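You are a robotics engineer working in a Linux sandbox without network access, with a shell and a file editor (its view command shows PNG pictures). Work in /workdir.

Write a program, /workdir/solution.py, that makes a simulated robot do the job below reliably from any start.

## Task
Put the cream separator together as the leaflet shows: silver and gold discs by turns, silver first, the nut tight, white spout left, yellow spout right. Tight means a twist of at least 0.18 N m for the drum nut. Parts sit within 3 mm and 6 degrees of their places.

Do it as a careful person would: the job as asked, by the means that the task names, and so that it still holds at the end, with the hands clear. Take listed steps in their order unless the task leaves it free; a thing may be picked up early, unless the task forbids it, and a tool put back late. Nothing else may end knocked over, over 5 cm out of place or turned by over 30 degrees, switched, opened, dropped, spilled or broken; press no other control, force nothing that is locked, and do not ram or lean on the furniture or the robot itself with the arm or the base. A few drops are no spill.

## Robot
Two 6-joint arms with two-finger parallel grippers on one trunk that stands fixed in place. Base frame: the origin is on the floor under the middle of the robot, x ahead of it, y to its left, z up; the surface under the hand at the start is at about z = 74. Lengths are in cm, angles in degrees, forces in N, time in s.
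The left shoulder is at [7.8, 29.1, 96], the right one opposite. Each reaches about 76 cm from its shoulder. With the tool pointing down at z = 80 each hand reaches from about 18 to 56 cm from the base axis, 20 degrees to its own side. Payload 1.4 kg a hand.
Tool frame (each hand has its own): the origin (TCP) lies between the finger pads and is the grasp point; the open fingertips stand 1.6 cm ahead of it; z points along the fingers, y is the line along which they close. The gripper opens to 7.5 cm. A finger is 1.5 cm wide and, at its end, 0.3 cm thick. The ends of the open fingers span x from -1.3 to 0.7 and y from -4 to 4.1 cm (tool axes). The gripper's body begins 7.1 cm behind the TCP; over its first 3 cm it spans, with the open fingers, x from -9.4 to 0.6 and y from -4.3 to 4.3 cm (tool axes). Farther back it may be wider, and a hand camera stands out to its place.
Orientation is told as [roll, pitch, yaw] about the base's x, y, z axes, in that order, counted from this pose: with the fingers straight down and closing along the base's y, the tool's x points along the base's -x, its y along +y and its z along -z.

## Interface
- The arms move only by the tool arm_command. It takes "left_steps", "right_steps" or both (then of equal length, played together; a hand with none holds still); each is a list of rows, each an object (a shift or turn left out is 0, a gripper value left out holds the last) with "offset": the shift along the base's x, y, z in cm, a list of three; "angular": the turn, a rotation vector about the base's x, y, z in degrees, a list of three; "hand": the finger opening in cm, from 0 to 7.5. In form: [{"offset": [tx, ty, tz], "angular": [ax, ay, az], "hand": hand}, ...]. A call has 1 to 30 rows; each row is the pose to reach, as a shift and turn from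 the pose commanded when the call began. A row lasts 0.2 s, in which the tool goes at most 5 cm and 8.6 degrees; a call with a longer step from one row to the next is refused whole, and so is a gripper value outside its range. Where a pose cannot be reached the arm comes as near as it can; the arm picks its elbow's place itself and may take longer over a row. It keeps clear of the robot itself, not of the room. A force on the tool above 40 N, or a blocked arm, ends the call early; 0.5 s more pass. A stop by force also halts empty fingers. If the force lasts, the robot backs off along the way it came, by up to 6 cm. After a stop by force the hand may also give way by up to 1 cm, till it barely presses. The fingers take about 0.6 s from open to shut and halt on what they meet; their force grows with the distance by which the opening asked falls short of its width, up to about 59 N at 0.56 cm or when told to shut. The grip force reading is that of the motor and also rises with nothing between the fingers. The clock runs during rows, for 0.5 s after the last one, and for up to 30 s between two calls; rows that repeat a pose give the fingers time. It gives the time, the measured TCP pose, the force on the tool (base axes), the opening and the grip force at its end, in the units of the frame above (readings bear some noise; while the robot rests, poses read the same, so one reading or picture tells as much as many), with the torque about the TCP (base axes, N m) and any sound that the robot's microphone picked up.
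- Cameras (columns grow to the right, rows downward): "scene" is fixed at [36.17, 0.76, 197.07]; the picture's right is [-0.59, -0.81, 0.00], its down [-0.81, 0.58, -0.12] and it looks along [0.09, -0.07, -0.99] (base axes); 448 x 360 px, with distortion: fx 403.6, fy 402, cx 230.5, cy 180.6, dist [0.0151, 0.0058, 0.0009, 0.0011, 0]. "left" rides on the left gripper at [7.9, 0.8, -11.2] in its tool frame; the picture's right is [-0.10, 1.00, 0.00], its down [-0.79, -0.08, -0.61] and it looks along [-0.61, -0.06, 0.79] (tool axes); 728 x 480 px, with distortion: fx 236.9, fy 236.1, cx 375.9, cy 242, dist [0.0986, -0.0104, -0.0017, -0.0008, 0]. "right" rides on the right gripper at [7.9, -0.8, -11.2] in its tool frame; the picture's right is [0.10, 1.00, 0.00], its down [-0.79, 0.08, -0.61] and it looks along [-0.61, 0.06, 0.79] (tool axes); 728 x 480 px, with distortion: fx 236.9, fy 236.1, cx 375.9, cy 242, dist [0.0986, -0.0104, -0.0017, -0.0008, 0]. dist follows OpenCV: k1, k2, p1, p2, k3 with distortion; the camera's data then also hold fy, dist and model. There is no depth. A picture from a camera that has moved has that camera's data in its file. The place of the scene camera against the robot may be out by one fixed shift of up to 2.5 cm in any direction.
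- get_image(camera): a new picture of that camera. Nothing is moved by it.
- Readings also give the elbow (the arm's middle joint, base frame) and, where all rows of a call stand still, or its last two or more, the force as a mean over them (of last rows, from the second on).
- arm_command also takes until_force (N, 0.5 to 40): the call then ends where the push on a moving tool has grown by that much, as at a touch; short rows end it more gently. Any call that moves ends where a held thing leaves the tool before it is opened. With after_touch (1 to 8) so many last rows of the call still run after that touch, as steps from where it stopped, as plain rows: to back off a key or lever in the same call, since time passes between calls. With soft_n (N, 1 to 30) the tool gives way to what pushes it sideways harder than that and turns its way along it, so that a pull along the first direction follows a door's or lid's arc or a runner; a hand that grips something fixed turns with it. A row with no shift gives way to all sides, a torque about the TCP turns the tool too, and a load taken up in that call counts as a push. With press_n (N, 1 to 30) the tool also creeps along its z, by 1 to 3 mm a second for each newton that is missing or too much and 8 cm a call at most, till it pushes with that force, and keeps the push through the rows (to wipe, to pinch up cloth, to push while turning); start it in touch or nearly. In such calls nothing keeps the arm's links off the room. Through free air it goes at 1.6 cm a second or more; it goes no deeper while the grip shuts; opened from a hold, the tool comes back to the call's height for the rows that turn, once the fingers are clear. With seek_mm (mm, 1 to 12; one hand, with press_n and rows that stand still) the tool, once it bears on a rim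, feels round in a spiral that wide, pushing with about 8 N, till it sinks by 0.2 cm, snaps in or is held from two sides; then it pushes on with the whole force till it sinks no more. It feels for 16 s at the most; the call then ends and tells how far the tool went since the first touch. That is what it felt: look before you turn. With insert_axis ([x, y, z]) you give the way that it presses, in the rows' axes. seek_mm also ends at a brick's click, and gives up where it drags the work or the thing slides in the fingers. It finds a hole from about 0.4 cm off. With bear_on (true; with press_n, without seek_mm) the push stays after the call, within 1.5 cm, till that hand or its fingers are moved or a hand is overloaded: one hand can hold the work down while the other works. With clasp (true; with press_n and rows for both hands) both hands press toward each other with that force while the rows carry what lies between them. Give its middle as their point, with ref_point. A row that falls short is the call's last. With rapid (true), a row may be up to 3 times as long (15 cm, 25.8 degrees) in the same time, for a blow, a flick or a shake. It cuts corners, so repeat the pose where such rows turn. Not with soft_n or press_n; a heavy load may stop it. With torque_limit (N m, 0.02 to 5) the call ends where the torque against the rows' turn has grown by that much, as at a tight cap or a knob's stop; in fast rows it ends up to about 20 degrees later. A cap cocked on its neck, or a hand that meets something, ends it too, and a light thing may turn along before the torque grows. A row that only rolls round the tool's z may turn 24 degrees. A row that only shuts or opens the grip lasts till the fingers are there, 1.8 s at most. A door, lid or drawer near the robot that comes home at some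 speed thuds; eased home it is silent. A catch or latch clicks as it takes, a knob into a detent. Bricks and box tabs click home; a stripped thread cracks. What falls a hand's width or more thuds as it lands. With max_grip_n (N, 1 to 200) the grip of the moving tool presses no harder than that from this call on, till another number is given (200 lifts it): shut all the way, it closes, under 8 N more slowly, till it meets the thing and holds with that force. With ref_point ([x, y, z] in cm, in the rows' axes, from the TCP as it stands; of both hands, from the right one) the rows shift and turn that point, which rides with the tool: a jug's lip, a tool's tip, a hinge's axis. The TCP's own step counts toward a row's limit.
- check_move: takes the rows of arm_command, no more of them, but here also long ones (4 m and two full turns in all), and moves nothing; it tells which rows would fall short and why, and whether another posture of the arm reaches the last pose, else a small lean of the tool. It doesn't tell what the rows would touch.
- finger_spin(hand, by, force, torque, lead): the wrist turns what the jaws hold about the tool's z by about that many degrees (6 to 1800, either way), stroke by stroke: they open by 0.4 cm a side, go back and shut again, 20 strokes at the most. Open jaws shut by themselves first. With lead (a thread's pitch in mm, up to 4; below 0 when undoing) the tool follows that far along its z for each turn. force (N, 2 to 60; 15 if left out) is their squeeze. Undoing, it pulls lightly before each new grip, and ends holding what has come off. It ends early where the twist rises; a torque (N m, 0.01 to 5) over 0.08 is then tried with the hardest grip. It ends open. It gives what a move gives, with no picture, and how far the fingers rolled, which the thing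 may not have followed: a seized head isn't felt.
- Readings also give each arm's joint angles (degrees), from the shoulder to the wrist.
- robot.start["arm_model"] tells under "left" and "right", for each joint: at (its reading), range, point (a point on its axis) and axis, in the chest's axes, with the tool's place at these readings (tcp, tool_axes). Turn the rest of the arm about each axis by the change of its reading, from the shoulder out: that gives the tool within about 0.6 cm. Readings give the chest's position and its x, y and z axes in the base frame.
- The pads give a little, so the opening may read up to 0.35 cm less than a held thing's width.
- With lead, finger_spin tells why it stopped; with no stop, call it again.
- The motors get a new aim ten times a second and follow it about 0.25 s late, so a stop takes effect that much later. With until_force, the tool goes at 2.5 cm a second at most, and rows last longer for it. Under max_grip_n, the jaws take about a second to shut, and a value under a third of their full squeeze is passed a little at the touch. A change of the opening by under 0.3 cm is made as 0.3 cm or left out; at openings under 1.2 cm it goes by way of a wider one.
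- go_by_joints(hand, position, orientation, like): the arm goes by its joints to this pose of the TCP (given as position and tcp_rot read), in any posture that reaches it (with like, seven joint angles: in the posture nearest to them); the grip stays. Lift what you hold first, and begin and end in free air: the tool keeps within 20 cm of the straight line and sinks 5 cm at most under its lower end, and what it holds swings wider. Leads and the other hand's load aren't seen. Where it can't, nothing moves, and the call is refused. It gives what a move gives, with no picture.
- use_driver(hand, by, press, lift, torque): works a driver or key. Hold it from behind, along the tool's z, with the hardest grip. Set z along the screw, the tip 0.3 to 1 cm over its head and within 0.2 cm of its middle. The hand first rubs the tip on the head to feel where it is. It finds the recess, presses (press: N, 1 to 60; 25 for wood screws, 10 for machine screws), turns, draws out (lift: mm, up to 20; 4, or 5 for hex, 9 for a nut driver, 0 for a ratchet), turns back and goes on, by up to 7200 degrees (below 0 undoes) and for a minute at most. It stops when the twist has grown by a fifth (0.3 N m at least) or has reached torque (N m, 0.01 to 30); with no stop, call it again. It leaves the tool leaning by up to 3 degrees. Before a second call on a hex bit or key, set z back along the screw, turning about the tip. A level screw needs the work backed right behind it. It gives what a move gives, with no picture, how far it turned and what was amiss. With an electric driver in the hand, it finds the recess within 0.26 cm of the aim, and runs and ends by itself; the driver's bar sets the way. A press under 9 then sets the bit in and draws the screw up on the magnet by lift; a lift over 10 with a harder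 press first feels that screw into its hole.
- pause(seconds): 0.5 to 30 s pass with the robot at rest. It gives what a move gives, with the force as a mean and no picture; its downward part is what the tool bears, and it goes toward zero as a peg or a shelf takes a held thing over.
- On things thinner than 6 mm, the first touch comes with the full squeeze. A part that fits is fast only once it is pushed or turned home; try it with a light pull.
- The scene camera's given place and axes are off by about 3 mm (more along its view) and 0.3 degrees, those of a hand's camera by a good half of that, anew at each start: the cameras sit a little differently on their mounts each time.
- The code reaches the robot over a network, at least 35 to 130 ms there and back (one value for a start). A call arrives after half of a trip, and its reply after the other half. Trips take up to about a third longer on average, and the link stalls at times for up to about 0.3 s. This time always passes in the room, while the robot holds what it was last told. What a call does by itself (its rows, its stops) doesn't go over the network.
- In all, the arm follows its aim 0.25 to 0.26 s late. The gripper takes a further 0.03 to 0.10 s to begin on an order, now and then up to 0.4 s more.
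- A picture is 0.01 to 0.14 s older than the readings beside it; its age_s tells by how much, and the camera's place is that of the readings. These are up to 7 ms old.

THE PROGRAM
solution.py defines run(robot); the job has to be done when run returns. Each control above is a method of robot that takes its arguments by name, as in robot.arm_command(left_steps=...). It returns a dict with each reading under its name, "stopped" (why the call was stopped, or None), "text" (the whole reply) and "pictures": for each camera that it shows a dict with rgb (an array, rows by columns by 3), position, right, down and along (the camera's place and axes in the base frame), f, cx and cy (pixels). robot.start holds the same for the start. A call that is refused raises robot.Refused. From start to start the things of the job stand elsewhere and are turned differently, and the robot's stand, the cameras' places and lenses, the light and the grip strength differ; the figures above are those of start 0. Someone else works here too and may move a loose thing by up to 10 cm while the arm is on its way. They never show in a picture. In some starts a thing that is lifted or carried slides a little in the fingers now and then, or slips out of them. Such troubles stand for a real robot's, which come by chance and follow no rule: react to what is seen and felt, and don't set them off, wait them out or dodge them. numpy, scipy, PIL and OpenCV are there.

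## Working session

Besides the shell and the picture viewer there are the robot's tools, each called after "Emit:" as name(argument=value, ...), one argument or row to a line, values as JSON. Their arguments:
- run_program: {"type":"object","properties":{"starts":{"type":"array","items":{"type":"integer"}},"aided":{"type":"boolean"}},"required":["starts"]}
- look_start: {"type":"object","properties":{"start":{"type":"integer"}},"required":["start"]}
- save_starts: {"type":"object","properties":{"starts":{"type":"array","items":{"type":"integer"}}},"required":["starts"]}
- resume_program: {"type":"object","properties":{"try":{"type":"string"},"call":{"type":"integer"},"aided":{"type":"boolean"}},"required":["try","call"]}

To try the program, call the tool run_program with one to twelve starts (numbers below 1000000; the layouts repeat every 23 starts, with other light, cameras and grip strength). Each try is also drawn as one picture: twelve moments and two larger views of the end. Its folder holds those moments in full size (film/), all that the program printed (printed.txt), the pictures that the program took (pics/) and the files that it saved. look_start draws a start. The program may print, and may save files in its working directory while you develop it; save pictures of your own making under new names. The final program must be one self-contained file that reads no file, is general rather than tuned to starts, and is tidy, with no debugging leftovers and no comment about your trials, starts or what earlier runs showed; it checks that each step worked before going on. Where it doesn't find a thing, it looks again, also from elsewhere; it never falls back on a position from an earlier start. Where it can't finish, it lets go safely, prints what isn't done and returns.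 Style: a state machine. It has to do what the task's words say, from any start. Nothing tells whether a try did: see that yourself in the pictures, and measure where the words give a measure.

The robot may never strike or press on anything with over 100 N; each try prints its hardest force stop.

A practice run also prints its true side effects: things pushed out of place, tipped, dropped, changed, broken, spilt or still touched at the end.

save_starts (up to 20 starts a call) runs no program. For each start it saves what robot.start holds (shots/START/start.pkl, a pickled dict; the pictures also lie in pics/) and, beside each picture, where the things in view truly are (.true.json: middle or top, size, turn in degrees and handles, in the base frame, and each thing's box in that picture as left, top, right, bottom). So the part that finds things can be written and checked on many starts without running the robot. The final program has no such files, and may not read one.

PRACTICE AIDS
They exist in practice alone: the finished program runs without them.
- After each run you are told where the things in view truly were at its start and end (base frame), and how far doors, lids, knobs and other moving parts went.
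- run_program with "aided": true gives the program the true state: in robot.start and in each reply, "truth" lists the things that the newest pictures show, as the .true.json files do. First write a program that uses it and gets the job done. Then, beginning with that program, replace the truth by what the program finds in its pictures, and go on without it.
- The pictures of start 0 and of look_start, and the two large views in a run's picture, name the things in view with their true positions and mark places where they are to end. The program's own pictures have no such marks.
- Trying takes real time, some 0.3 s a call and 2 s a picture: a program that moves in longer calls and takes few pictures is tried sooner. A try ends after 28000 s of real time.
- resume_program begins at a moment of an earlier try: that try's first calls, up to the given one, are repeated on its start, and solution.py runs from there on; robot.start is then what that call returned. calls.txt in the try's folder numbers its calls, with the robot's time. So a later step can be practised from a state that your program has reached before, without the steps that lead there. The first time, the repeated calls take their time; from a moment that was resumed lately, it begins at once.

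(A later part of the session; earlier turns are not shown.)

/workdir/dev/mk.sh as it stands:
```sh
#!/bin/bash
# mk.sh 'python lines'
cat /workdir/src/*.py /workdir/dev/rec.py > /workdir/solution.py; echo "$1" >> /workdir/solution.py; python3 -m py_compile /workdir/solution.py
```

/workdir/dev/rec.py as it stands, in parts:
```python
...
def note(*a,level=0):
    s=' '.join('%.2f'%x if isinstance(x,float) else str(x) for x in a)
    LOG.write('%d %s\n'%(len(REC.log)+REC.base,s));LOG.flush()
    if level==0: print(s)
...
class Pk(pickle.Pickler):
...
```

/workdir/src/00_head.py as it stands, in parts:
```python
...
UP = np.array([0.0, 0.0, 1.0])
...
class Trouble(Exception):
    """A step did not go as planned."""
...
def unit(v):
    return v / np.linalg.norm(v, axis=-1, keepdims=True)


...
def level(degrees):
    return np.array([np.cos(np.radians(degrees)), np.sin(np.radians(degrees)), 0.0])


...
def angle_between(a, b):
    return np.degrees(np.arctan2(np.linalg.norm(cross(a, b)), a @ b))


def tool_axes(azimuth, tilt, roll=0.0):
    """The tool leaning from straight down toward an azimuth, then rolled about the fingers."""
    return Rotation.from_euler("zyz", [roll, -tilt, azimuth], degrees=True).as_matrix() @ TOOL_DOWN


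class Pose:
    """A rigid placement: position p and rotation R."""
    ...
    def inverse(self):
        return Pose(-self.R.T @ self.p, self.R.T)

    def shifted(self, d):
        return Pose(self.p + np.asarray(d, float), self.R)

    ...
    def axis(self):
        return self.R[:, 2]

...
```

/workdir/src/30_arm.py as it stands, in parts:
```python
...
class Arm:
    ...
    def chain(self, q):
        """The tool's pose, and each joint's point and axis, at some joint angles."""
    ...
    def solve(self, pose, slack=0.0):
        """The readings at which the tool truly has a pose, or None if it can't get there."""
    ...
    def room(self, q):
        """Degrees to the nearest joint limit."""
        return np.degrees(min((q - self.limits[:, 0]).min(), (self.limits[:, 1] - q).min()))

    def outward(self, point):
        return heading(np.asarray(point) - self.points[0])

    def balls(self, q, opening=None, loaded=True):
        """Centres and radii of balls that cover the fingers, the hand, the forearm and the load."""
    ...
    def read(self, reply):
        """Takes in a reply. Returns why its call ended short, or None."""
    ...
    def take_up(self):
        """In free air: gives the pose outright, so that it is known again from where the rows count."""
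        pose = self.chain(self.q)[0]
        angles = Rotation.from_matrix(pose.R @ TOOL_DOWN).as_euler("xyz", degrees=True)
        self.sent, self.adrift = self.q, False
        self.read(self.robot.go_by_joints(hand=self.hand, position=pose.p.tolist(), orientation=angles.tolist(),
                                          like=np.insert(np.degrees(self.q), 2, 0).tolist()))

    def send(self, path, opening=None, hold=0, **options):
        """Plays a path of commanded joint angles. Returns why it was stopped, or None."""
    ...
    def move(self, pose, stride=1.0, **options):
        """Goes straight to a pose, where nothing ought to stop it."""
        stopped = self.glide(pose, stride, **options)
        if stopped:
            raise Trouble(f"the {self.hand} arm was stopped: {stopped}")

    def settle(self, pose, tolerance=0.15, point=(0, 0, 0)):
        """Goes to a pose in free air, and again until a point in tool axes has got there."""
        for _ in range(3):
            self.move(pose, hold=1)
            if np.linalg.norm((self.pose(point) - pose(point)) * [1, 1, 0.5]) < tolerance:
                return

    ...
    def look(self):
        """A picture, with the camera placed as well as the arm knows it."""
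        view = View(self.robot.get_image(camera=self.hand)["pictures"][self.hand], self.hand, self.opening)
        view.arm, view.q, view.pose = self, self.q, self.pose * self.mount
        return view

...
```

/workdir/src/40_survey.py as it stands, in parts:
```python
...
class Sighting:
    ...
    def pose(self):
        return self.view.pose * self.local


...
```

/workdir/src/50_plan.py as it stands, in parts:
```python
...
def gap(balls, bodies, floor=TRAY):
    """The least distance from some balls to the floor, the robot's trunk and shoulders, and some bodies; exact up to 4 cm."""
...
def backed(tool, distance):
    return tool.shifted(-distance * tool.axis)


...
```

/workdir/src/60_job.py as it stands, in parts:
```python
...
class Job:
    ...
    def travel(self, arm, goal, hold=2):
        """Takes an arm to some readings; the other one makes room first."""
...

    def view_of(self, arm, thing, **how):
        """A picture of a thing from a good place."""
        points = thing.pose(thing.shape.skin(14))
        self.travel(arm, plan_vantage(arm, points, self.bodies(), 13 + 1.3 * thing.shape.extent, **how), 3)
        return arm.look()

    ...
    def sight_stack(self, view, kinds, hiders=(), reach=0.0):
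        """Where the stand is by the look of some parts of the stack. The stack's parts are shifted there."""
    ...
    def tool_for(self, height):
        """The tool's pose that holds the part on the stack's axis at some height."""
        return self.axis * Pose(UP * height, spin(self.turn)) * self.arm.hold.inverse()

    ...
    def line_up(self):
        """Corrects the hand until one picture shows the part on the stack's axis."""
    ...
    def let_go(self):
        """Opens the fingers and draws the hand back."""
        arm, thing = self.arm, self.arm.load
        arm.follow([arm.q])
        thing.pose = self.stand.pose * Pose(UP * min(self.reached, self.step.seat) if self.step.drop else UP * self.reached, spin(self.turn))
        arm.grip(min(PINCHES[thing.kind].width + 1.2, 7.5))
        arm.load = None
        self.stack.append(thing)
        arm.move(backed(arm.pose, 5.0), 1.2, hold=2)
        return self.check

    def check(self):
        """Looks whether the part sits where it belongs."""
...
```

Emit:
resume_program(
  try="019_start0",
  call=601,
  aided=true,
)

```text
start 0: the program ran to its end; ended at 881 s after 32 calls; force stops 0; side effects: sep nut is still touched; picture: runs/020_start0/film.png
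truly, at the start (base frame, cm): cream separator stand middle [55.5, -7.3, 79.9], turned -55.0 degrees; drum foot middle [42.2, 14.5, 79.6], turned -104.0 degrees; silver cone disc middle [45.4, 33.7, 76.9], turned -89.0 degrees; gold cone disc middle [36.5, 42.2, 76.9], turned -89.0 degrees; silver cone disc middle [62.6, 14.8, 76.9], turned -89.0 degrees; gold cone disc middle [54.1, 33.9, 76.9], turned -89.0 degrees; silver cone disc middle [53.9, 42.6, 76.9], turned -89.0 degrees; gold cone disc middle [45.6, 25.0, 76.9], turned -89.0 degrees; silver cone disc middle [62.4, 23.8, 76.9], turned -89.0 degrees; gold cone disc middle [45.2, 42.4, 76.9], turned -89.0 degrees; silver cone disc middle [54.3, 25.2, 76.9], turned -89.0 degrees; blue neck disc middle [31.0, 21.7, 76.0], turned -44.0 degrees; drum hood middle [53.1, 13.4, 78.4], turned 119.0 degrees; white milk spout middle [39.6, -48.8, 77.6], turned -90.0 degrees; yellow cream spout middle [51.7, -32.0, 77.1], turned -90.0 degrees; float chamber middle [70.2, -30.7, 76.8], turned -22.0 degrees
truly, at the end (base frame, cm): cream separator stand middle [39.9, -8.3, 79.9], turned -91.0 degrees; drum foot middle [36.8, -8.2, 89.3], turned -92.0 degrees; drum hood middle [36.9, -8.2, 89.1], turned 86.0 degrees; white milk spout middle [39.6, -48.8, 77.6], turned -90.0 degrees; yellow cream spout middle [51.7, -32.0, 77.1], turned -90.0 degrees; float chamber middle [70.2, -30.7, 76.8], turned -22.0 degrees; red float middle [40.6, -26.7, 76.1], turned -116.0 degrees; milk tank middle [58.8, -57.0, 79.0], turned -45.0 degrees; milk stopper middle [40.2, -34.6, 80.2], turned -90.0 degrees; drum nut middle [36.8, -8.2, 94.4], turned 140.0 degrees; spout drying board middle [53.2, -40.7, 75.6], turned -90.0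 degrees; disc drying board middle [49.3, 28.0, 76.1], turned -89.0 degrees
range -55 50 300
t [('foot', [36.8, -8.2, 88.8], -91.0), ('nut', [36.5, -8.2, 95.1], -125.0)]
low 20.10 [-0.09  0.18 19.93] [ 1.7 -2.3 -0.2]
low 19.70 [-0.03  0.05 19.79] [ 1.2 -1.4  2.7]
low 19.40 [-0.01  0.03 19.72] [-0.5  0.4  2.9]
low 19.10 [-0.02  0.03 19.59] [-1.2 -0.3 13.1]
t [('foot', [36.8, -8.2, 88.8], -91.0), ('nut', [36.5, -8.2, 94.4], -125.0)]
turn 33.12 [ 0.16  0.11 19.7 ] [-0.9  0.8  6.4] [0.02, -0.06, 0.01] []
t [('foot', [36.8, -8.2, 88.8], -91.0), ('nut', [36.5, -8.2, 94.4], -137.0)]
turn 21.25 [ 0.24  0.06 19.66] [ 0.4 -0.5  9. ] [-0.04, -0.02, 0.03] []
t [('foot', [36.8, -8.2, 88.8], -91.0), ('nut', [36.7, -8.1, 94.4], -149.0)]
turn 9.38 [ 0.22 -0.14 19.32] [ 0.1  1.  -0.7] [0.01, 0.06, 0.05] []
t [('foot', [36.8, -8.3, 88.9], -92.0), ('nut', [36.8, -8.3, 94.0], -160.0)]
turn -2.50 [ 0.22 -0.19 19.29] [0.8 0.7 5.9] [-0.19, 0.11, 0.06] []
t [('foot', [36.8, -8.3, 88.8], -92.0), ('nut', [36.8, -8.3, 93.9], -172.0)]
turn -14.38 [ 0.12 -0.24 19.27] [0.9 0.4 2.3] [-0.12, 0.12, 0.04] []
t [('foot', [36.8, -8.3, 88.9], -92.0), ('nut', [36.8, -8.3, 93.9], 176.0)]
turn -26.25 [ 0.09 -0.22 19.24] [ 2.2 -2.3  7.8] [0.03, 0.24, 0.06] []
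t [('foot', [36.8, -8.3, 88.8], -92.0), ('nut', [36.8, -8.3, 93.9], 164.0)]
turn -38.12 [ 0.08 -0.2  19.25] [-0.9  0.6  1.9] [-0.07, 0.19, 0.04] []
t [('foot', [36.8, -8.3, 88.9], -92.0), ('nut', [36.8, -8.3, 93.9], 152.0)]
turn -50.00 [ 0.03 -0.2  19.21] [-0.8  1.8  0.9] [-0.05, 0.15, 0.05] []
t [('foot', [36.8, -8.3, 88.9], -92.0), ('nut', [36.8, -8.3, 93.9], 141.0)]
pull 19.50 [ 0.03 -0.16 19.28] [ 0.3  0.8 -2.6] None
pull 19.90 [ 0.04 -0.11 19.49] [-2.9  2.1 -6.9] None
pull 20.30 [ 0.02 -0.09 19.79] [-1.9  0.9 -8.4] None
t [('foot', [36.8, -8.2, 89.3], -92.0), ('nut', [36.8, -8.2, 94.4], 140.0)]
calls 32 pics 12 cpu 1
```

```bash
cd /workdir; cat > tmp/h4.py <<'EOF'
RESUME=("019_start0",601)
def HOOK(j):
    a=j.arm;step=j.step
    def tr(a):
        v=a.look();T=REC.pics[-1]['truth'];T=T['things'] if isinstance(T,dict) else T
        return [(t['name'][5:],t['centre'],t['yaw']) for t in T if 'nut' in t['name'] or 'foot' in t['name']]
    def extra(): return {k:v for k,v in REC.last.items() if k not in('text','pictures','truth','chest axes','chest position') and not k.startswith(('left_','right_','left j','right j'))}
    def st():
        t0=j.turn;hi,lo=45,-50
        for d in np.linspace(0,hi,4)[1:]:
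            j.turn=t0+d;a.move(j.tool_for(20.7),1.5)
        j.line_up()
        a.move(j.tool_for(19.9),0.5);note('t',tr(a))
        s=a.send([a.sent],hold=1,press_n=6,seek_mm=5,insert_axis=[0,0,-1]);a.sent=a.q
        p=(j.axis.inverse()*a.pose)(a.hold.p);note('seek',s,p,a.force,extra());note('t',tr(a))
        j.axis=j.axis.shifted(j.axis.R@(p*[1,1,0]));h=p[2]-0.3
        for d in np.linspace(hi,lo,4)[1:]:
            j.turn=t0+d;a.move(j.tool_for(h),1.0);note('turn',d,(j.axis.inverse()*a.pose)(a.hold.p),a.force,REC.last['left_torque'])
        note('t',tr(a))
        j.reached=h+0.2;j.let_go();j.check()
        nut=j.stack[-1];a=j.right
        grip=Pose((0,0,0.3+1.6),tool_axes(a.outward(nut.pose.p)-nut.pose.yaw,0))
        for up in (0,1,2,3,4):
            q=a.solve((nut.pose*grip).shifted(up*UP),10);note(up,np.degrees(q),a.room(q))
        j.travel(a,a.solve((nut.pose*grip).shifted(2.6*UP),3));a.grip(5)
        j.sight_stack(a.look(),('hood','nut'),reach=0.8)
        a.settle((nut.pose*grip).shifted(1.6*UP),0.1);j.sight_stack(a.look(),('hood','nut'))
        a.settle(nut.pose*grip,0.1);note('at',a.pose.p-(nut.pose*grip).p,angle_between(a.pose.axis,-UP),tr(a))
        j.state=None;Pk(open('ck_spin.pkl','wb')).dump(j);note('calls',len(REC.log))
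        for k in range(2):
            s=a.read(REC.finger_spin(hand='right',by=360,force=15,torque=0.25,lead=2));note('spin',s,a.pose.p,a.opening,extra(),tr(a))
    j.state=st
EOF
dev/mk.sh "$(cat tmp/h4.py)"
```

```text
(no output)
```

Emit:
resume_program(
  try="019_start0",
  call=601,
  aided=true,
)

```text
start 0: the program ran to its end; ended at 849 s after 0 calls; force stops 0; side effects: sep nut is still touched; picture: runs/021_start0/film.png
truly, at the start (base frame, cm): cream separator stand middle [55.5, -7.3, 79.9], turned -55.0 degrees; drum foot middle [42.2, 14.5, 79.6], turned -104.0 degrees; silver cone disc middle [45.4, 33.7, 76.9], turned -89.0 degrees; gold cone disc middle [36.5, 42.2, 76.9], turned -89.0 degrees; silver cone disc middle [62.6, 14.8, 76.9], turned -89.0 degrees; gold cone disc middle [54.1, 33.9, 76.9], turned -89.0 degrees; silver cone disc middle [53.9, 42.6, 76.9], turned -89.0 degrees; gold cone disc middle [45.6, 25.0, 76.9], turned -89.0 degrees; silver cone disc middle [62.4, 23.8, 76.9], turned -89.0 degrees; gold cone disc middle [45.2, 42.4, 76.9], turned -89.0 degrees; silver cone disc middle [54.3, 25.2, 76.9], turned -89.0 degrees; blue neck disc middle [31.0, 21.7, 76.0], turned -44.0 degrees; drum hood middle [53.1, 13.4, 78.4], turned 119.0 degrees; white milk spout middle [39.6, -48.8, 77.6], turned -90.0 degrees; yellow cream spout middle [51.7, -32.0, 77.1], turned -90.0 degrees; float chamber middle [70.2, -30.7, 76.8], turned -22.0 degrees
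truly, at the end (base frame, cm): cream separator stand middle [39.9, -8.3, 79.9], turned -91.0 degrees; drum foot middle [36.8, -8.2, 88.8], turned -91.0 degrees; drum hood middle [36.9, -8.3, 88.6], turned 87.0 degrees; white milk spout middle [39.6, -48.8, 77.6], turned -90.0 degrees; yellow cream spout middle [51.7, -32.0, 77.1], turned -90.0 degrees; float chamber middle [70.2, -30.7, 76.8], turned -22.0 degrees; red float middle [40.6, -26.7, 76.1], turned -116.0 degrees; milk tank middle [58.8, -57.0, 79.0], turned -45.0 degrees; milk stopper middle [40.2, -34.6, 80.2], turned -90.0 degrees; drum nut middle [36.6, -8.1, 95.1], turned -170.0 degrees; spout drying board middle [53.2, -40.7, 75.6], turned -90.0 degrees; disc drying board middle [49.3, 28.0, 76.1], turned -89.0 degrees
Traceback (most recent call last):
  File "solution.py", line 1598, in run
    try: job.run()
         ~~~~~~~^^
  File "solution.py", line 1251, in run
    self.state = self.state()
                 ~~~~~~~~~~^^
  File "solution.py", line 1611, in st
    j.turn=t0+d;a.move(j.tool_for(20.7),1.5)
                ^
UnboundLocalError: cannot access local variable 'a' where it is not associated with a value

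calls 0 pics 0 cpu 0
```

```bash
cd /workdir; sed -i 's/        t0=j.turn;hi,lo=45,-50/        a=j.arm;t0=j.turn;hi,lo=45,-50/' tmp/h4.py; dev/mk.sh "$(cat tmp/h4.py)"
```

```text
(no output)
```

Emit:
resume_program(
  try="019_start0",
  call=601,
  aided=true,
)

```text
start 0: the program ran to its end; ended at 890 s after 15 calls; force stops 0; side effects: none; picture: runs/022_start0/film.png
truly, at the start (base frame, cm): cream separator stand middle [55.5, -7.3, 79.9], turned -55.0 degrees; drum foot middle [42.2, 14.5, 79.6], turned -104.0 degrees; silver cone disc middle [45.4, 33.7, 76.9], turned -89.0 degrees; gold cone disc middle [36.5, 42.2, 76.9], turned -89.0 degrees; silver cone disc middle [62.6, 14.8, 76.9], turned -89.0 degrees; gold cone disc middle [54.1, 33.9, 76.9], turned -89.0 degrees; silver cone disc middle [53.9, 42.6, 76.9], turned -89.0 degrees; gold cone disc middle [45.6, 25.0, 76.9], turned -89.0 degrees; silver cone disc middle [62.4, 23.8, 76.9], turned -89.0 degrees; gold cone disc middle [45.2, 42.4, 76.9], turned -89.0 degrees; silver cone disc middle [54.3, 25.2, 76.9], turned -89.0 degrees; blue neck disc middle [31.0, 21.7, 76.0], turned -44.0 degrees; drum hood middle [53.1, 13.4, 78.4], turned 119.0 degrees; white milk spout middle [39.6, -48.8, 77.6], turned -90.0 degrees; yellow cream spout middle [51.7, -32.0, 77.1], turned -90.0 degrees; float chamber middle [70.2, -30.7, 76.8], turned -22.0 degrees
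truly, at the end (base frame, cm): cream separator stand middle [39.9, -8.3, 79.9], turned -91.0 degrees; drum foot middle [36.9, -8.3, 88.8], turned -92.0 degrees; drum hood middle [36.9, -8.3, 88.6], turned 85.0 degrees; white milk spout middle [39.6, -48.8, 77.6], turned -90.0 degrees; yellow cream spout middle [51.7, -32.0, 77.1], turned -90.0 degrees; float chamber middle [70.2, -30.7, 76.8], turned -22.0 degrees; red float middle [40.6, -26.7, 76.1], turned -116.0 degrees; milk tank middle [58.8, -57.0, 79.0], turned -45.0 degrees; milk stopper middle [40.2, -34.6, 80.2], turned -90.0 degrees; drum nut middle [36.9, -8.3, 93.9], turned 140.0 degrees; spout drying board middle [53.2, -40.7, 75.6], turned -90.0 degrees; disc drying board middle [49.3, 28.0, 76.1], turned -89.0 degrees
t [('foot', [36.8, -8.2, 88.8], -91.0), ('nut', [36.5, -8.1, 94.4], -125.0)]
seek None [ 0.36 -0.14 19.17] [-2.9  4.9  4. ] {'stopped': None, 'time': 873.2, 'the left tool went since the first touch': [0.43, -0.29, -0.47]}
t [('foot', [36.9, -8.3, 88.9], -91.0), ('nut', [36.9, -8.4, 94.0], -126.0)]
turn 13.33 [-0.1  -0.06 19.1 ] [-0.7  0.6 11.8] [0.03, 0.02, 0.09]
turn -18.33 [-0.17 -0.07 19.  ] [-2.4  3.1 11.1] [0.08, -0.01, 0.07]
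turn -50.00 [-0.29 -0.08 18.96] [-2.8  3.4  9.1] [-0.03, -0.16, 0.05]
t [('foot', [36.9, -8.3, 88.9], -92.0), ('nut', [36.9, -8.3, 93.9], 140.0)]
st: the left arm can't reach [37.4 -6.3 99.9]
calls 15 pics 4 cpu 1
```

```bash
cd /workdir; python3 - <<'EOF'
p='src/60_job.py';s=open(p).read()
s=s.replace("        arm.move(backed(arm.pose, 5.0), 1.2, hold=2)\n","        self.withdraw(arm)\n")
s=s.replace('''    def view_of(self''','''    def withdraw(self, arm):
        """Draws the open fingers back from what they held, the clearest way that the arm can go."""
        tool, bodies, options = arm.pose, self.bodies(), []
        inward = -level(arm.outward(tool.p))
        for way in (-tool.axis, UP, unit(UP + inward), unit(UP + 2 * inward)):
            goals = [arm.solve(tool.shifted(far * way), 2.5) for far in (1.5, 3, 5)]
            if all(q is not None for q in goals):
                options.append((min(0.2, *(gap(arm.balls(q), bodies) for q in goals)) - 0.01 * len(options), way))
        if not options:
            raise Trouble(f"the {arm.hand} hand can't draw back")
        arm.move(tool.shifted(5 * max(options, key=lambda option: option[0])[1]), 1.2, hold=2)

    def view_of(self''')
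open(p,'w').write(s)
EOF
dev/mk.sh "$(cat tmp/h4.py)"
```

```text
(no output)
```

Emit:
resume_program(
  try="019_start0",
  call=601,
  aided=true,
)

```text
start 0: the program ran to its end; ended at 897 s after 18 calls; force stops 0; side effects: none; picture: runs/023_start0/film.png
truly, at the start (base frame, cm): cream separator stand middle [55.5, -7.3, 79.9], turned -55.0 degrees; drum foot middle [42.2, 14.5, 79.6], turned -104.0 degrees; silver cone disc middle [45.4, 33.7, 76.9], turned -89.0 degrees; gold cone disc middle [36.5, 42.2, 76.9], turned -89.0 degrees; silver cone disc middle [62.6, 14.8, 76.9], turned -89.0 degrees; gold cone disc middle [54.1, 33.9, 76.9], turned -89.0 degrees; silver cone disc middle [53.9, 42.6, 76.9], turned -89.0 degrees; gold cone disc middle [45.6, 25.0, 76.9], turned -89.0 degrees; silver cone disc middle [62.4, 23.8, 76.9], turned -89.0 degrees; gold cone disc middle [45.2, 42.4, 76.9], turned -89.0 degrees; silver cone disc middle [54.3, 25.2, 76.9], turned -89.0 degrees; blue neck disc middle [31.0, 21.7, 76.0], turned -44.0 degrees; drum hood middle [53.1, 13.4, 78.4], turned 119.0 degrees; white milk spout middle [39.6, -48.8, 77.6], turned -90.0 degrees; yellow cream spout middle [51.7, -32.0, 77.1], turned -90.0 degrees; float chamber middle [70.2, -30.7, 76.8], turned -22.0 degrees
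truly, at the end (base frame, cm): cream separator stand middle [39.9, -8.3, 79.9], turned -91.0 degrees; drum foot middle [36.9, -8.3, 88.8], turned -92.0 degrees; drum hood middle [36.9, -8.3, 88.6], turned 86.0 degrees; white milk spout middle [39.6, -48.8, 77.6], turned -90.0 degrees; yellow cream spout middle [51.7, -32.0, 77.1], turned -90.0 degrees; float chamber middle [70.2, -30.7, 76.8], turned -22.0 degrees; red float middle [40.6, -26.7, 76.1], turned -116.0 degrees; milk tank middle [58.8, -57.0, 79.0], turned -45.0 degrees; milk stopper middle [40.2, -34.6, 80.2], turned -90.0 degrees; drum nut middle [36.9, -8.3, 93.9], turned 140.0 degrees; disc drying board middle [49.3, 28.0, 76.1], turned -89.0 degrees; spout drying board middle [53.2, -40.7, 75.6], turned -90.0 degrees
t [('foot', [36.8, -8.2, 88.8], -91.0), ('nut', [36.4, -8.1, 94.5], -125.0)]
seek None [ 0.26 -0.1  19.09] [ 0.7  0.8 11.6] {'stopped': None, 'time': 873.6, 'the left tool went since the first touch': [0.45, -0.09, -0.53]}
t [('foot', [36.8, -8.3, 88.8], -91.0), ('nut', [36.8, -8.3, 93.9], -127.0)]
turn 13.33 [ 0.13 -0.11 19.04] [-2.6  3.2  8. ] [-0.14, -0.02, 0.04]
turn -18.33 [-0.03 -0.21 18.93] [-3.2  4.9 11.6] [-0.11, -0.08, 0.06]
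turn -50.00 [-0.14 -0.14 18.9 ] [-3.1  5.1  9.7] [-0.04, -0.12, 0.03]
t [('foot', [36.9, -8.3, 88.8], -92.0), ('nut', [36.9, -8.3, 93.9], 140.0)]
placed nut [-0.01 -0.07 19.42] lean 0.8 yaw -110 m 0.72
0 [34.73 37.09 61.56 83.68 89.59 -1.47] 1.32
1 [34.73 37.42 58.72 86.19 89.59 -1.47] -1.19
2 [34.73 37.92 55.59 88.81 89.59 -1.47] -3.81
3 [34.73 38.61 52.12 91.6  89.59 -1.47] -6.60
4 [34.73 39.54 48.19 94.59 89.59 -1.47] -9.59
 ~~~~~~~~~~^^
  File "solution.py", line 1637, in st
    j.travel(a,a.solve((nut.pose*grip).shifted(2.6*UP),3));a.grip(5)
    ~~~~~~~~^^^^^^^^^^^^^^^^^^^^^^^^^^^^^^^^^^^^^^^^^^^^^^
  File "solution.py", line 1277, in travel
    stopped = arm.follow(plan_way(arm, goal, self.bodies()), 2.2 if arm.load else 3.0, hold=hold)
                         ~~~~~~~~^^^^^^^^^^^^^^^^^^^^^^^^^^
  File "solution.py", line 1097, in plan_way
    ends = [gap(arm.balls(q), bodies) for q in (arm.q, goal)]
                ~~~~~~~~~^^^
  File "solution.py", line 698, in balls
    tool, points, _ = self.true_chain(q)
                      ~~~~~~~~~~~~~~~^^^
  File "solution.py", line 670, in true_chain
    tool, points, axes = self.chain(q + self.offsets + self.flex * self.weight_torques(q))
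                                    ~~^~~~~~~~~~~~~~
TypeError: unsupported operand type(s) for +: 'NoneType' and 'float'

calls 18 pics 5 cpu 1
```

```bash
cd /workdir; cat > tmp/h5.py <<'EOF'
def HOOK(j):
    def tr(a):
        v=a.look();T=REC.pics[-1]['truth'];T=T['things'] if isinstance(T,dict) else T
        return [(t['name'][5:],t['centre'],t['yaw']) for t in T if 'nut' in t['name'] or 'foot' in t['name'] or 'stand' in t['name']]
    def extra(): return {k:v for k,v in REC.last.items() if k not in('text','pictures','truth','chest axes','chest position') and not k.startswith(('left_','right_','left j','right j'))}
    def st():
        a=j.arm;t0=j.turn;hi,lo=25,-25
        j.turn=t0+hi;a.move(j.tool_for(20.7),1.5)
        j.line_up()
        a.move(j.tool_for(19.9),0.5)
        s=a.send([a.sent],hold=1,press_n=6,seek_mm=5,insert_axis=[0,0,-1]);a.sent=a.q
        p=(j.axis.inverse()*a.pose)(a.hold.p);note('seek',s,p,a.force,extra())
        j.axis=j.axis.shifted(j.axis.R@(p*[1,1,0]));h=p[2]-0.1
        j.turn=t0+lo;a.move(j.tool_for(h),1.0)
        j.reached=h+0.2;j.let_go();j.check()
        nut=j.stack[-1];a=j.right
        def over(up,least=0):
            for tilt in np.arange(least,40,0.5):
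                P=Pose(nut.pose.p+(0.3+up)*UP,tool_axes(a.outward(nut.pose.p),tilt))*Pose((0,0,-1.6))
                if a.solve(P) is not None: return P
        j.travel(a,a.solve(over(5)));a.grip(5)
        j.sight_stack(a.look(),('hood','nut'),reach=0.8)
        a.settle(over(2.0),0.1);j.sight_stack(a.look(),('hood','nut'))
        a.settle(over(0),0.1);note('at',a.pose.p-over(0).p,angle_between(a.pose.axis,-UP),tr(a))
        j.state=j.finish;note('calls',len(REC.log))
        for k in range(3):
            s=a.read(REC.finger_spin(hand='right',by=360,force=15,torque=0.25,lead=2));note('spin',s,a.pose.p,a.opening,extra(),tr(a))
    j.state=st
RESUME=("019_start0",601)
EOF
dev/mk.sh "$(cat tmp/h5.py)"
```

```text
(no output)
```

Emit:
resume_program(
  try="019_start0",
  call=601,
  aided=true,
)

```text
start 0: the program ran to its end; ended at 992 s after 28 calls; force stops 0; side effects: none; picture: runs/024_start0/film.png
truly, at the start (base frame, cm): cream separator stand middle [55.5, -7.3, 79.9], turned -55.0 degrees; drum foot middle [42.2, 14.5, 79.6], turned -104.0 degrees; silver cone disc middle [45.4, 33.7, 76.9], turned -89.0 degrees; gold cone disc middle [36.5, 42.2, 76.9], turned -89.0 degrees; silver cone disc middle [62.6, 14.8, 76.9], turned -89.0 degrees; gold cone disc middle [54.1, 33.9, 76.9], turned -89.0 degrees; silver cone disc middle [53.9, 42.6, 76.9], turned -89.0 degrees; gold cone disc middle [45.6, 25.0, 76.9], turned -89.0 degrees; silver cone disc middle [62.4, 23.8, 76.9], turned -89.0 degrees; gold cone disc middle [45.2, 42.4, 76.9], turned -89.0 degrees; silver cone disc middle [54.3, 25.2, 76.9], turned -89.0 degrees; blue neck disc middle [31.0, 21.7, 76.0], turned -44.0 degrees; drum hood middle [53.1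, 13.4, 78.4], turned 119.0 degrees; white milk spout middle [39.6, -48.8, 77.6], turned -90.0 degrees; yellow cream spout middle [51.7, -32.0, 77.1], turned -90.0 degrees; float chamber middle [70.2, -30.7, 76.8], turned -22.0 degrees
truly, at the end (base frame, cm): cream separator stand middle [39.9, -8.3, 79.9], turned -91.0 degrees; drum foot middle [36.9, -8.2, 88.8], turned -96.0 degrees; drum hood middle [36.9, -8.3, 88.6], turned 82.0 degrees; white milk spout middle [39.6, -48.8, 77.6], turned -90.0 degrees; yellow cream spout middle [51.7, -32.0, 77.1], turned -90.0 degrees; float chamber middle [70.2, -30.7, 76.8], turned -22.0 degrees; red float middle [40.6, -26.7, 76.1], turned -116.0 degrees; milk tank middle [58.8, -57.0, 79.0], turned -45.0 degrees; milk stopper middle [40.2, -34.6, 80.2], turned -90.0 degrees; drum nut middle [36.9, -8.2, 93.4], turned -172.0 degrees; disc drying board middle [49.3, 28.0, 76.1], turned -89.0 degrees; spout drying board middle [53.2, -40.7, 75.6], turned -90.0 degrees
seek None [ 0.38  0.25 19.24] [ 1.6 -3.   4.5] {'stopped': None, 'time': 873.0, 'the left tool went since the first touch': [0.21, 0.15, -0.52]}
placed nut [ 0.   -0.01 19.47] lean 0.9 yaw -85 m 0.68
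at [ 0.06 -0.    0.03] 0.13 [(' separator stand', [39.9, -8.3, 79.9], -91.0), ('foot', [36.8, -8.2, 88.8], -91.0), ('nut', [36.8, -8.2, 93.9], 164.0)]
calls 22
spin None [37.17 -8.32 95.5 ] 4.56 {'stopped': None, 'time': 930.0, 'fingers rolled': 360.0, 'strokes': 4} [(' separator stand', [39.9, -8.3, 79.9], -91.0), ('foot', [36.9, -8.2, 88.8], -96.0), ('nut', [36.9, -8.2, 93.8], 176.0)]
spin None [37.5  -7.93 95.4 ] 4.46 {'stopped': None, 'time': 961.0, 'fingers rolled': 360.0, 'strokes': 4} [(' separator stand', [39.9, -8.3, 79.9], -91.0), ('foot', [36.9, -8.2, 88.8], -96.0), ('nut', [36.9, -8.2, 93.6], -177.0)]
spin None [37.33 -8.05 95.29] 4.50 {'stopped': None, 'time': 991.8, 'fingers rolled': 360.0, 'strokes': 4} [(' separator stand', [39.9, -8.3, 79.9], -91.0), ('foot', [36.9, -8.2, 88.8], -96.0), ('nut', [36.9, -8.2, 93.4], -172.0)]
calls 28 pics 8 cpu 1
```

```bash
cd /workdir; ls runs/024_start0/ck*; cat > tmp/h6.py <<'EOF'
def HOOK(j):
    def tr(a):
        v=a.look();T=REC.pics[-1]['truth'];T=T['things'] if isinstance(T,dict) else T
        return [(t['name'][5:],t['centre'],t['yaw']) for t in T if 'nut' in t['name'] or 'foot' in t['name'] or 'stand' in t['name']]
    def extra(): return {k:v for k,v in REC.last.items() if k not in('text','pictures','truth','chest axes','chest position') and not k.startswith(('left_','right_','left j','right j'))}
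    def st():
        a=j.right;REC.base=629
        for k in range(4):
            s=a.read(REC.finger_spin(hand='right',by=360,force=15,torque=0.25,lead=1.6));note('spin',s,a.pose.p,a.opening,extra(),tr(a))
            if s or REC.last['fingers rolled']<350: print(REC.last['text'][-700:]);break
        a.sent=a.q
        return j.finish
    j.state=st
RESUME=("024_start0",623)
EOF
dev/mk.sh "$(cat tmp/h6.py)"
```

```text
runs/024_start0/ck_623.pkl
```

Emit:
resume_program(
  try="024_start0",
  call=629,
  aided=true,
)

```text
start 0: the program ran to its end; ended at 1109 s after 8 calls; force stops 0; side effects: none; picture: runs/025_start0/film.png
truly, at the start (base frame, cm): cream separator stand middle [55.5, -7.3, 79.9], turned -55.0 degrees; drum foot middle [42.2, 14.5, 79.6], turned -104.0 degrees; silver cone disc middle [45.4, 33.7, 76.9], turned -89.0 degrees; gold cone disc middle [36.5, 42.2, 76.9], turned -89.0 degrees; silver cone disc middle [62.6, 14.8, 76.9], turned -89.0 degrees; gold cone disc middle [54.1, 33.9, 76.9], turned -89.0 degrees; silver cone disc middle [53.9, 42.6, 76.9], turned -89.0 degrees; gold cone disc middle [45.6, 25.0, 76.9], turned -89.0 degrees; silver cone disc middle [62.4, 23.8, 76.9], turned -89.0 degrees; gold cone disc middle [45.2, 42.4, 76.9], turned -89.0 degrees; silver cone disc middle [54.3, 25.2, 76.9], turned -89.0 degrees; blue neck disc middle [31.0, 21.7, 76.0], turned -44.0 degrees; drum hood middle [53.1, 13.4, 78.4], turned 119.0 degrees; white milk spout middle [39.6, -48.8, 77.6], turned -90.0 degrees; yellow cream spout middle [51.7, -32.0, 77.1], turned -90.0 degrees; float chamber middle [70.2, -30.7, 76.8], turned -22.0 degrees
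truly, at the end (base frame, cm): cream separator stand middle [39.9, -8.3, 79.9], turned -91.0 degrees; drum foot middle [36.9, -8.2, 88.8], turned -95.0 degrees; drum hood middle [36.9, -8.3, 88.6], turned 82.0 degrees; white milk spout middle [39.6, -48.8, 77.6], turned -90.0 degrees; yellow cream spout middle [51.7, -32.0, 77.1], turned -90.0 degrees; float chamber middle [70.2, -30.7, 76.8], turned -22.0 degrees; red float middle [40.6, -26.7, 76.1], turned -116.0 degrees; milk tank middle [58.8, -57.0, 79.0], turned -45.0 degrees; milk stopper middle [40.2, -34.6, 80.2], turned -90.0 degrees; drum nut middle [36.9, -8.2, 92.9], turned -157.0 degrees; disc drying board middle [49.3, 28.0, 76.1], turned -89.0 degrees; spout drying board middle [53.2, -40.7, 75.6], turned -90.0 degrees
spin None [37.31 -8.16 95.36] 4.46 {'stopped': None, 'time': 1023.2, 'fingers rolled': 360.0, 'strokes': 4} [(' separator stand', [39.9, -8.3, 79.9], -91.0), ('foot', [36.9, -8.2, 88.8], -96.0), ('nut', [36.9, -8.2, 93.2], -165.0)]
spin None [37.34 -8.08 95.09] 4.46 {'stopped': None, 'time': 1061.1, 'fingers rolled': 360.0, 'strokes': 4} [(' separator stand', [39.9, -8.3, 79.9], -91.0), ('foot', [36.9, -8.2, 88.8], -96.0), ('nut', [36.9, -8.2, 93.1], -159.0)]
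spin None [37.26 -8.06 94.97] 4.50 {'stopped': None, 'time': 1091.4, 'fingers rolled': 360.0, 'strokes': 4} [(' separator stand', [39.9, -8.3, 79.9], -91.0), ('foot', [36.9, -8.2, 88.8], -96.0), ('nut', [36.9, -8.2, 92.9], -152.0)]
spin the twist at the wrist rose to the torque asked for [37.3  -7.97 94.97] 4.43 {'stopped': 'the twist at the wrist rose to the torque asked for', 'time': 1108.6, 'fingers rolled': 43.0, 'strokes': 2} [(' separator stand', [39.9, -8.3, 79.9], -91.0), ('foot', [36.9, -8.2, 88.8], -95.0), ('nut', [36.9, -8.2, 92.9], -157.0)]
.04, 0.2, -0.09]
left_torque: [0.0, -0.01, 0.0]
left_grip_width: 4.22
left_gripper_force: 0.1
left_joint angles: [-33.0, 5.5, 0.0, 89.1, 84.9, 91.5, -3.6]
left_elbow: [9.79, 32.5, 122.3]
right_position: [37.41, -8.53, 94.96]
right_tcp_rot: [0.4, 1.8, 66.0]
right_ft_force: [0.3, -0.3, 0.0]
right_mean force: [0.95, 0.56, 0.75]
right_torque: [0.02, -0.03, -0.03]
right_grip_width: 4.43
right_gripper_force: 0.0
right_joint angles: [37.7, 35.8, 0.0, 64.7, 81.2, 90.5, -28.2]
right_elbow: [19.8, -19.3, 117.41]
chest position: [-0.01, 0.01, 96.0]
chest axes: [[1.0, 0.0, 0.0], [0.0, 1.0, 0.0], [0.0, 0.0, 1.0]]
fingers rolled: 43.0
strokes: 2
stopped: the twist at the wrist rose to the torque asked for
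calls 8 pics 4 cpu 1
```

```bash
cd /workdir; ls runs/025_start0/ck*; tail -3 runs/025_start0/calls.txt | cut -c1-200; cat > tmp/h6.py <<'EOF'
def HOOK(j):
    def tr(a):
        v=a.look();T=REC.pics[-1]['truth'];T=T['things'] if isinstance(T,dict) else T
        return [(t['name'][5:9],t['centre'][2],t['yaw']) for t in T if 'nut' in t['name'] or 'foot' in t['name'] or 'stand' in t['name']]
    def extra(): return {k:v for k,v in REC.last.items() if k not in('text','stopped','pictures','truth','chest axes','chest position') and not k.startswith(('left_','right_','left j','right j'))}
    def st():
        a=j.right
        for t in (0.25,0.25,0.32,0.4,0.5,0.65,0.8):
            s=a.read(REC.finger_spin(hand='right',by=90,force=15,torque=t,lead=1.5));note('spin',t,s,a.pose.p,extra(),tr(a))
    j.state=st
RESUME=("025_start0",631)
EOF
dev/mk.sh "$(cat tmp/h6.py)"
```

```text
runs/025_start0/ck_637.pkl
635 1091.5 s get_image
636 1108.6 s finger_spin
637 1108.7 s get_image
```

Emit:
resume_program(
  try="025_start0",
  call=637,
  aided=true,
)

```text
start 0: the program crashed; ended at 1109 s after 0 calls; force stops 0; side effects: none; picture: runs/026_start0/film.png
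truly, at the start (base frame, cm): cream separator stand middle [55.5, -7.3, 79.9], turned -55.0 degrees; drum foot middle [42.2, 14.5, 79.6], turned -104.0 degrees; silver cone disc middle [45.4, 33.7, 76.9], turned -89.0 degrees; gold cone disc middle [36.5, 42.2, 76.9], turned -89.0 degrees; silver cone disc middle [62.6, 14.8, 76.9], turned -89.0 degrees; gold cone disc middle [54.1, 33.9, 76.9], turned -89.0 degrees; silver cone disc middle [53.9, 42.6, 76.9], turned -89.0 degrees; gold cone disc middle [45.6, 25.0, 76.9], turned -89.0 degrees; silver cone disc middle [62.4, 23.8, 76.9], turned -89.0 degrees; gold cone disc middle [45.2, 42.4, 76.9], turned -89.0 degrees; silver cone disc middle [54.3, 25.2, 76.9], turned -89.0 degrees; blue neck disc middle [31.0, 21.7, 76.0], turned -44.0 degrees; drum hood middle [53.1, 13.4, 78.4], turned 119.0 degrees; white milk spout middle [39.6, -48.8, 77.6], turned -90.0 degrees; yellow cream spout middle [51.7, -32.0, 77.1], turned -90.0 degrees; float chamber middle [70.2, -30.7, 76.8], turned -22.0 degrees
truly, at the end (base frame, cm): cream separator stand middle [39.9, -8.3, 79.9], turned -91.0 degrees; drum foot middle [36.9, -8.2, 88.8], turned -95.0 degrees; drum hood middle [36.9, -8.3, 88.6], turned 82.0 degrees; white milk spout middle [39.6, -48.8, 77.6], turned -90.0 degrees; yellow cream spout middle [51.7, -32.0, 77.1], turned -90.0 degrees; float chamber middle [70.2, -30.7, 76.8], turned -22.0 degrees; red float middle [40.6, -26.7, 76.1], turned -116.0 degrees; milk tank middle [58.8, -57.0, 79.0], turned -45.0 degrees; milk stopper middle [40.2, -34.6, 80.2], turned -90.0 degrees; drum nut middle [36.9, -8.2, 92.9], turned -157.0 degrees; disc drying board middle [49.3, 28.0, 76.1], turned -89.0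 degrees; spout drying board middle [53.2, -40.7, 75.6], turned -90.0 degrees
Traceback (most recent call last):
  File "solution.py", line 1599, in run
    f=glob.glob('/workdir/runs/%s*/ck_%d.pkl'%RESUME)[0];JOB=Upk(open(f,'rb')).load();REC.base=RESUME[1]
      ~~~~~~~~~~~~~~~~~~~~~~~~~~~~~~~~~~~~~~~~~~~~~~~^^^
IndexError: list index out of range
```

```bash
cd /workdir; sed -i 's/"025_start0",631/"025_start0",637/' tmp/h6.py; dev/mk.sh "$(cat tmp/h6.py)"
```

```text
(no output)
```

Emit:
resume_program(
  try="025_start0",
  call=637,
  aided=true,
)

```text
start 0: the program ran to its end; ended at 1245 s after 14 calls; force stops 0; side effects: sep nut is still touched; picture: runs/027_start0/film.png
truly, at the start (base frame, cm): cream separator stand middle [55.5, -7.3, 79.9], turned -55.0 degrees; drum foot middle [42.2, 14.5, 79.6], turned -104.0 degrees; silver cone disc middle [45.4, 33.7, 76.9], turned -89.0 degrees; gold cone disc middle [36.5, 42.2, 76.9], turned -89.0 degrees; silver cone disc middle [62.6, 14.8, 76.9], turned -89.0 degrees; gold cone disc middle [54.1, 33.9, 76.9], turned -89.0 degrees; silver cone disc middle [53.9, 42.6, 76.9], turned -89.0 degrees; gold cone disc middle [45.6, 25.0, 76.9], turned -89.0 degrees; silver cone disc middle [62.4, 23.8, 76.9], turned -89.0 degrees; gold cone disc middle [45.2, 42.4, 76.9], turned -89.0 degrees; silver cone disc middle [54.3, 25.2, 76.9], turned -89.0 degrees; blue neck disc middle [31.0, 21.7, 76.0], turned -44.0 degrees; drum hood middle [53.1, 13.4, 78.4], turned 119.0 degrees; white milk spout middle [39.6, -48.8, 77.6], turned -90.0 degrees; yellow cream spout middle [51.7, -32.0, 77.1], turned -90.0 degrees; float chamber middle [70.2, -30.7, 76.8], turned -22.0 degrees
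truly, at the end (base frame, cm): cream separator stand middle [39.9, -8.3, 79.9], turned -91.0 degrees; drum foot middle [36.9, -8.2, 88.9], turned -95.0 degrees; drum hood middle [36.9, -8.3, 88.6], turned 82.0 degrees; white milk spout middle [39.6, -48.8, 77.6], turned -90.0 degrees; yellow cream spout middle [51.7, -32.0, 77.1], turned -90.0 degrees; float chamber middle [70.2, -30.7, 76.8], turned -22.0 degrees; red float middle [40.6, -26.7, 76.1], turned -116.0 degrees; milk tank middle [58.8, -57.0, 79.0], turned -45.0 degrees; milk stopper middle [40.2, -34.6, 80.2], turned -90.0 degrees; drum nut middle [36.9, -8.2, 92.9], turned -161.0 degrees; disc drying board middle [49.3, 28.0, 76.1], turned -89.0 degrees; spout drying board middle [53.2, -40.7, 75.6], turned -90.0 degrees
spin 0.25 the twist at the wrist rose to the torque asked for [37.4  -7.92 94.68] {'time': 1124.8, 'fingers rolled': 29.0, 'strokes': 2} [(' sep', 79.9, -91.0), ('foot', 88.8, -94.0), ('nut', 92.9, -156.0)]
spin 0.25 the twist at the wrist rose to the torque asked for [37.06 -8.39 94.31] {'time': 1141.2, 'fingers rolled': 15.0, 'strokes': 2} [(' sep', 79.9, -91.0), ('foot', 88.8, -96.0), ('nut', 92.9, -158.0)]
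spin 0.32 None [36.82 -8.67 94.13] {'time': 1157.3, 'fingers rolled': 90.0, 'strokes': 2} [(' sep', 79.9, -91.0), ('foot', 88.8, -96.0), ('nut', 92.9, -158.0)]
spin 0.40 None [36.64 -8.79 94.18] {'time': 1172.1, 'fingers rolled': 90.0, 'strokes': 2} [(' sep', 79.9, -91.0), ('foot', 88.8, -95.0), ('nut', 92.9, -158.0)]
spin 0.50 None [36.79 -8.82 93.88] {'time': 1197.3, 'fingers rolled': 90.0, 'strokes': 2} [(' sep', 79.9, -91.0), ('foot', 88.8, -96.0), ('nut', 92.9, -159.0)]
spin 0.65 None [36.95 -8.76 94.21] {'time': 1216.8, 'fingers rolled': 90.0, 'strokes': 3} [(' sep', 79.9, -91.0), ('foot', 88.8, -96.0), ('nut', 92.9, -162.0)]
spin 0.80 the grip shut on nothing [37.38 -8.19 94.  ] {'time': 1244.7, 'fingers rolled': 60.0, 'strokes': 1} [(' sep', 79.9, -91.0), ('foot', 88.9, -95.0), ('nut', 92.9, -161.0)]
calls 14 pics 7 cpu 1
```

```bash
cd /workdir; cat > tmp/h7.py <<'EOF'
def HOOK(j):
    def tr(a):
        v=a.look();T=REC.pics[-1]['truth'];T=T['things'] if isinstance(T,dict) else T
        return [t['yaw'] for t in T if 'nut' in t['name'] or 'foot' in t['name'] or 'stand' in t['name']]
    def st():
        a=j.right;nut=j.stack[-1];nut.pose.p[2]=92.2
        a.move(a.pose.shifted(1.0*UP));a.take_up()
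        P=Pose(nut.pose.p+0.2*UP,tool_axes(a.outward(nut.pose.p),0))*Pose((0,0,-1.6))
        a.settle(P,0.1);note(a.pose.p,tr(a))
        a.grip(0,200);note(a.opening,REC.last['right_gripper_force'],REC.last['right_torque'],tr(a))
        q0=a.q.copy();s0=a.sent.copy();sg=np.sign(a.chain(q0)[2][5]@-UP)
        for d in (1,2,3,4,5,6,8,10,13,16,20,25,30,40):
            a.send([s0+np.radians([0,0,0,0,0,sg*d])],hold=2)
            note(d,'%.1f'%(sg*np.degrees(a.q-q0)[5]),REC.last['right_torque'],a.force,a.opening,tr(a))
    j.state=st
RESUME=("025_start0",637)
EOF
dev/mk.sh "$(cat tmp/h7.py)"
```

```text
(no output)
```

Emit:
resume_program(
  try="025_start0",
  call=637,
  aided=true,
)

```text
start 0: the program ran to its end; ended at 1134 s after 34 calls; force stops 0; side effects: sep hood is still touched; sep nut is still touched; picture: runs/028_start0/film.png
truly, at the start (base frame, cm): cream separator stand middle [55.5, -7.3, 79.9], turned -55.0 degrees; drum foot middle [42.2, 14.5, 79.6], turned -104.0 degrees; silver cone disc middle [45.4, 33.7, 76.9], turned -89.0 degrees; gold cone disc middle [36.5, 42.2, 76.9], turned -89.0 degrees; silver cone disc middle [62.6, 14.8, 76.9], turned -89.0 degrees; gold cone disc middle [54.1, 33.9, 76.9], turned -89.0 degrees; silver cone disc middle [53.9, 42.6, 76.9], turned -89.0 degrees; gold cone disc middle [45.6, 25.0, 76.9], turned -89.0 degrees; silver cone disc middle [62.4, 23.8, 76.9], turned -89.0 degrees; gold cone disc middle [45.2, 42.4, 76.9], turned -89.0 degrees; silver cone disc middle [54.3, 25.2, 76.9], turned -89.0 degrees; blue neck disc middle [31.0, 21.7, 76.0], turned -44.0 degrees; drum hood middle [53.1, 13.4, 78.4], turned 119.0 degrees; white milk spout middle [39.6,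 -48.8, 77.6], turned -90.0 degrees; yellow cream spout middle [51.7, -32.0, 77.1], turned -90.0 degrees; float chamber middle [70.2, -30.7, 76.8], turned -22.0 degrees
truly, at the end (base frame, cm): cream separator stand middle [39.9, -8.3, 79.9], turned -91.0 degrees; drum foot middle [36.9, -8.2, 88.9], turned -96.0 degrees; drum hood middle [36.9, -8.3, 88.6], turned 81.0 degrees; white milk spout middle [39.6, -48.8, 77.6], turned -90.0 degrees; yellow cream spout middle [51.7, -32.0, 77.1], turned -90.0 degrees; float chamber middle [70.2, -30.7, 76.8], turned -22.0 degrees; red float middle [40.6, -26.7, 76.1], turned -116.0 degrees; milk tank middle [58.8, -57.0, 79.0], turned -45.0 degrees; milk stopper middle [40.2, -34.6, 80.2], turned -90.0 degrees; drum nut middle [36.8, -8.2, 92.9], turned -167.0 degrees; disc drying board middle [49.3, 28.0, 76.1], turned -89.0 degrees; spout drying board middle [53.2, -40.7, 75.6], turned -90.0 degrees
[36.97 -8.54 94.06] [-91.0, -95.0, -157.0]
2.85 59.00 [0.17, 0.17, 0.07] [-91.0, -95.0, -157.0]
1 0.1 [0.0, 0.15, 0.19] [3.  1.1 7.3] 2.85 [-91.0, -95.0, -157.0]
2 0.5 [0.11, 0.18, 0.14] [-0.9 -1.7  1.2] 2.85 [-91.0, -96.0, -158.0]
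3 0.7 [0.1, 0.23, 0.32] [3.4 1.5 7.2] 2.82 [-91.0, -96.0, -158.0]
4 1.3 [0.46, 0.17, 0.36] [ 0.2 -3.  -0.4] 2.82 [-91.0, -96.0, -158.0]
5 2.0 [0.5, 0.23, 0.39] [-0.8 -3.5  0.1] 2.82 [-91.0, -96.0, -159.0]
6 2.7 [0.54, 0.26, 0.43] [ 0.4 -3.4  1.2] 2.82 [-91.0, -96.0, -160.0]
8 4.0 [0.41, 0.31, 0.49] [ 4.1 -2.1  4.8] 2.85 [-91.0, -96.0, -161.0]
10 5.4 [0.53, 0.39, 0.58] [ 3.8 -4.2  2.9] 2.85 [-91.0, -96.0, -162.0]
13 7.5 [0.62, 0.41, 0.66] [ 5.4 -4.6  4.7] 2.85 [-91.0, -96.0, -164.0]
16 9.8 [0.54, 0.46, 0.76] [ 6.6 -2.9  7.1] 2.85 [-91.0, -96.0, -166.0]
20 14.2 [0.64, 0.45, 0.68] [ 4.1 -5.3  4. ] 2.91 [-91.0, -96.0, -167.0]
25 19.8 [0.61, 0.33, 0.52] [ 4.9 -5.8  6. ] 2.94 [-91.0, -96.0, -167.0]
30 24.1 [0.9, 0.44, 0.52] [ 3.4 -9.   5.1] 2.94 [-91.0, -96.0, -167.0]
st: row 1 steps farther than a row can; nothing moved
calls 33 pics 15 cpu 1
```

```bash
cd /workdir; cat > tmp/h8.py <<'EOF'
def HOOK(j):
    a=j.right;nut=j.stack[-1];nut.pose.p[2]=92.2;j.stack[-2].pose.p[2]=85.0
    j.withdraw(a);a.take_up();j.state=j.choose
RESUME=("025_start0",637)
EOF
dev/mk.sh "$(cat tmp/h8.py)"
```

```text
(no output)
```

Emit:
resume_program(
  try="025_start0",
  call=637,
  aided=true,
)

```text
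start 0: the program ran to its end; ended at 1167 s after 42 calls; force stops 0; side effects: sep cream is still touched; picture: runs/029_start0/film.png
truly, at the start (base frame, cm): cream separator stand middle [55.5, -7.3, 79.9], turned -55.0 degrees; drum foot middle [42.2, 14.5, 79.6], turned -104.0 degrees; silver cone disc middle [45.4, 33.7, 76.9], turned -89.0 degrees; gold cone disc middle [36.5, 42.2, 76.9], turned -89.0 degrees; silver cone disc middle [62.6, 14.8, 76.9], turned -89.0 degrees; gold cone disc middle [54.1, 33.9, 76.9], turned -89.0 degrees; silver cone disc middle [53.9, 42.6, 76.9], turned -89.0 degrees; gold cone disc middle [45.6, 25.0, 76.9], turned -89.0 degrees; silver cone disc middle [62.4, 23.8, 76.9], turned -89.0 degrees; gold cone disc middle [45.2, 42.4, 76.9], turned -89.0 degrees; silver cone disc middle [54.3, 25.2, 76.9], turned -89.0 degrees; blue neck disc middle [31.0, 21.7, 76.0], turned -44.0 degrees; drum hood middle [53.1, 13.4, 78.4], turned 119.0 degrees; white milk spout middle [39.6, -48.8, 77.6], turned -90.0 degrees; yellow cream spout middle [51.7, -32.0, 77.1], turned -90.0 degrees; float chamber middle [70.2, -30.7, 76.8], turned -22.0 degrees
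truly, at the end (base frame, cm): cream separator stand middle [39.9, -8.3, 79.9], turned -91.0 degrees; drum foot middle [36.9, -8.2, 88.8], turned -95.0 degrees; drum hood middle [36.9, -8.3, 88.6], turned 82.0 degrees; white milk spout middle [37.0, -4.3, 87.8], turned -91.0 degrees; yellow cream spout middle [51.6, -32.3, 77.7], turned -86.0 degrees; float chamber middle [70.2, -30.7, 76.8], turned -22.0 degrees; red float middle [40.6, -26.7, 76.1], turned -116.0 degrees; milk tank middle [58.8, -57.0, 79.0], turned -45.0 degrees; milk stopper middle [40.2, -34.6, 80.2], turned -90.0 degrees; drum nut middle [36.9, -8.2, 92.9], turned -157.0 degrees; spout drying board middle [53.2, -40.7, 75.6], turned -90.0 degrees; disc drying board middle [49.3, 28.0, 76.1], turned -89.0 degrees
pick white right [ 39.52 -52.93  75.19] tilt 15.00
lowered white [-0.16 -0.04 11.45] seat 11.05
placed white [-0.12 -0.04 11.25] lean 1.4 yaw 89 m 0.57
pick yellow right [ 51.81 -28.48  74.81] tilt 15.00
pick: the yellow doesn't show in the hand
calls 42 pics 9 cpu 6
```

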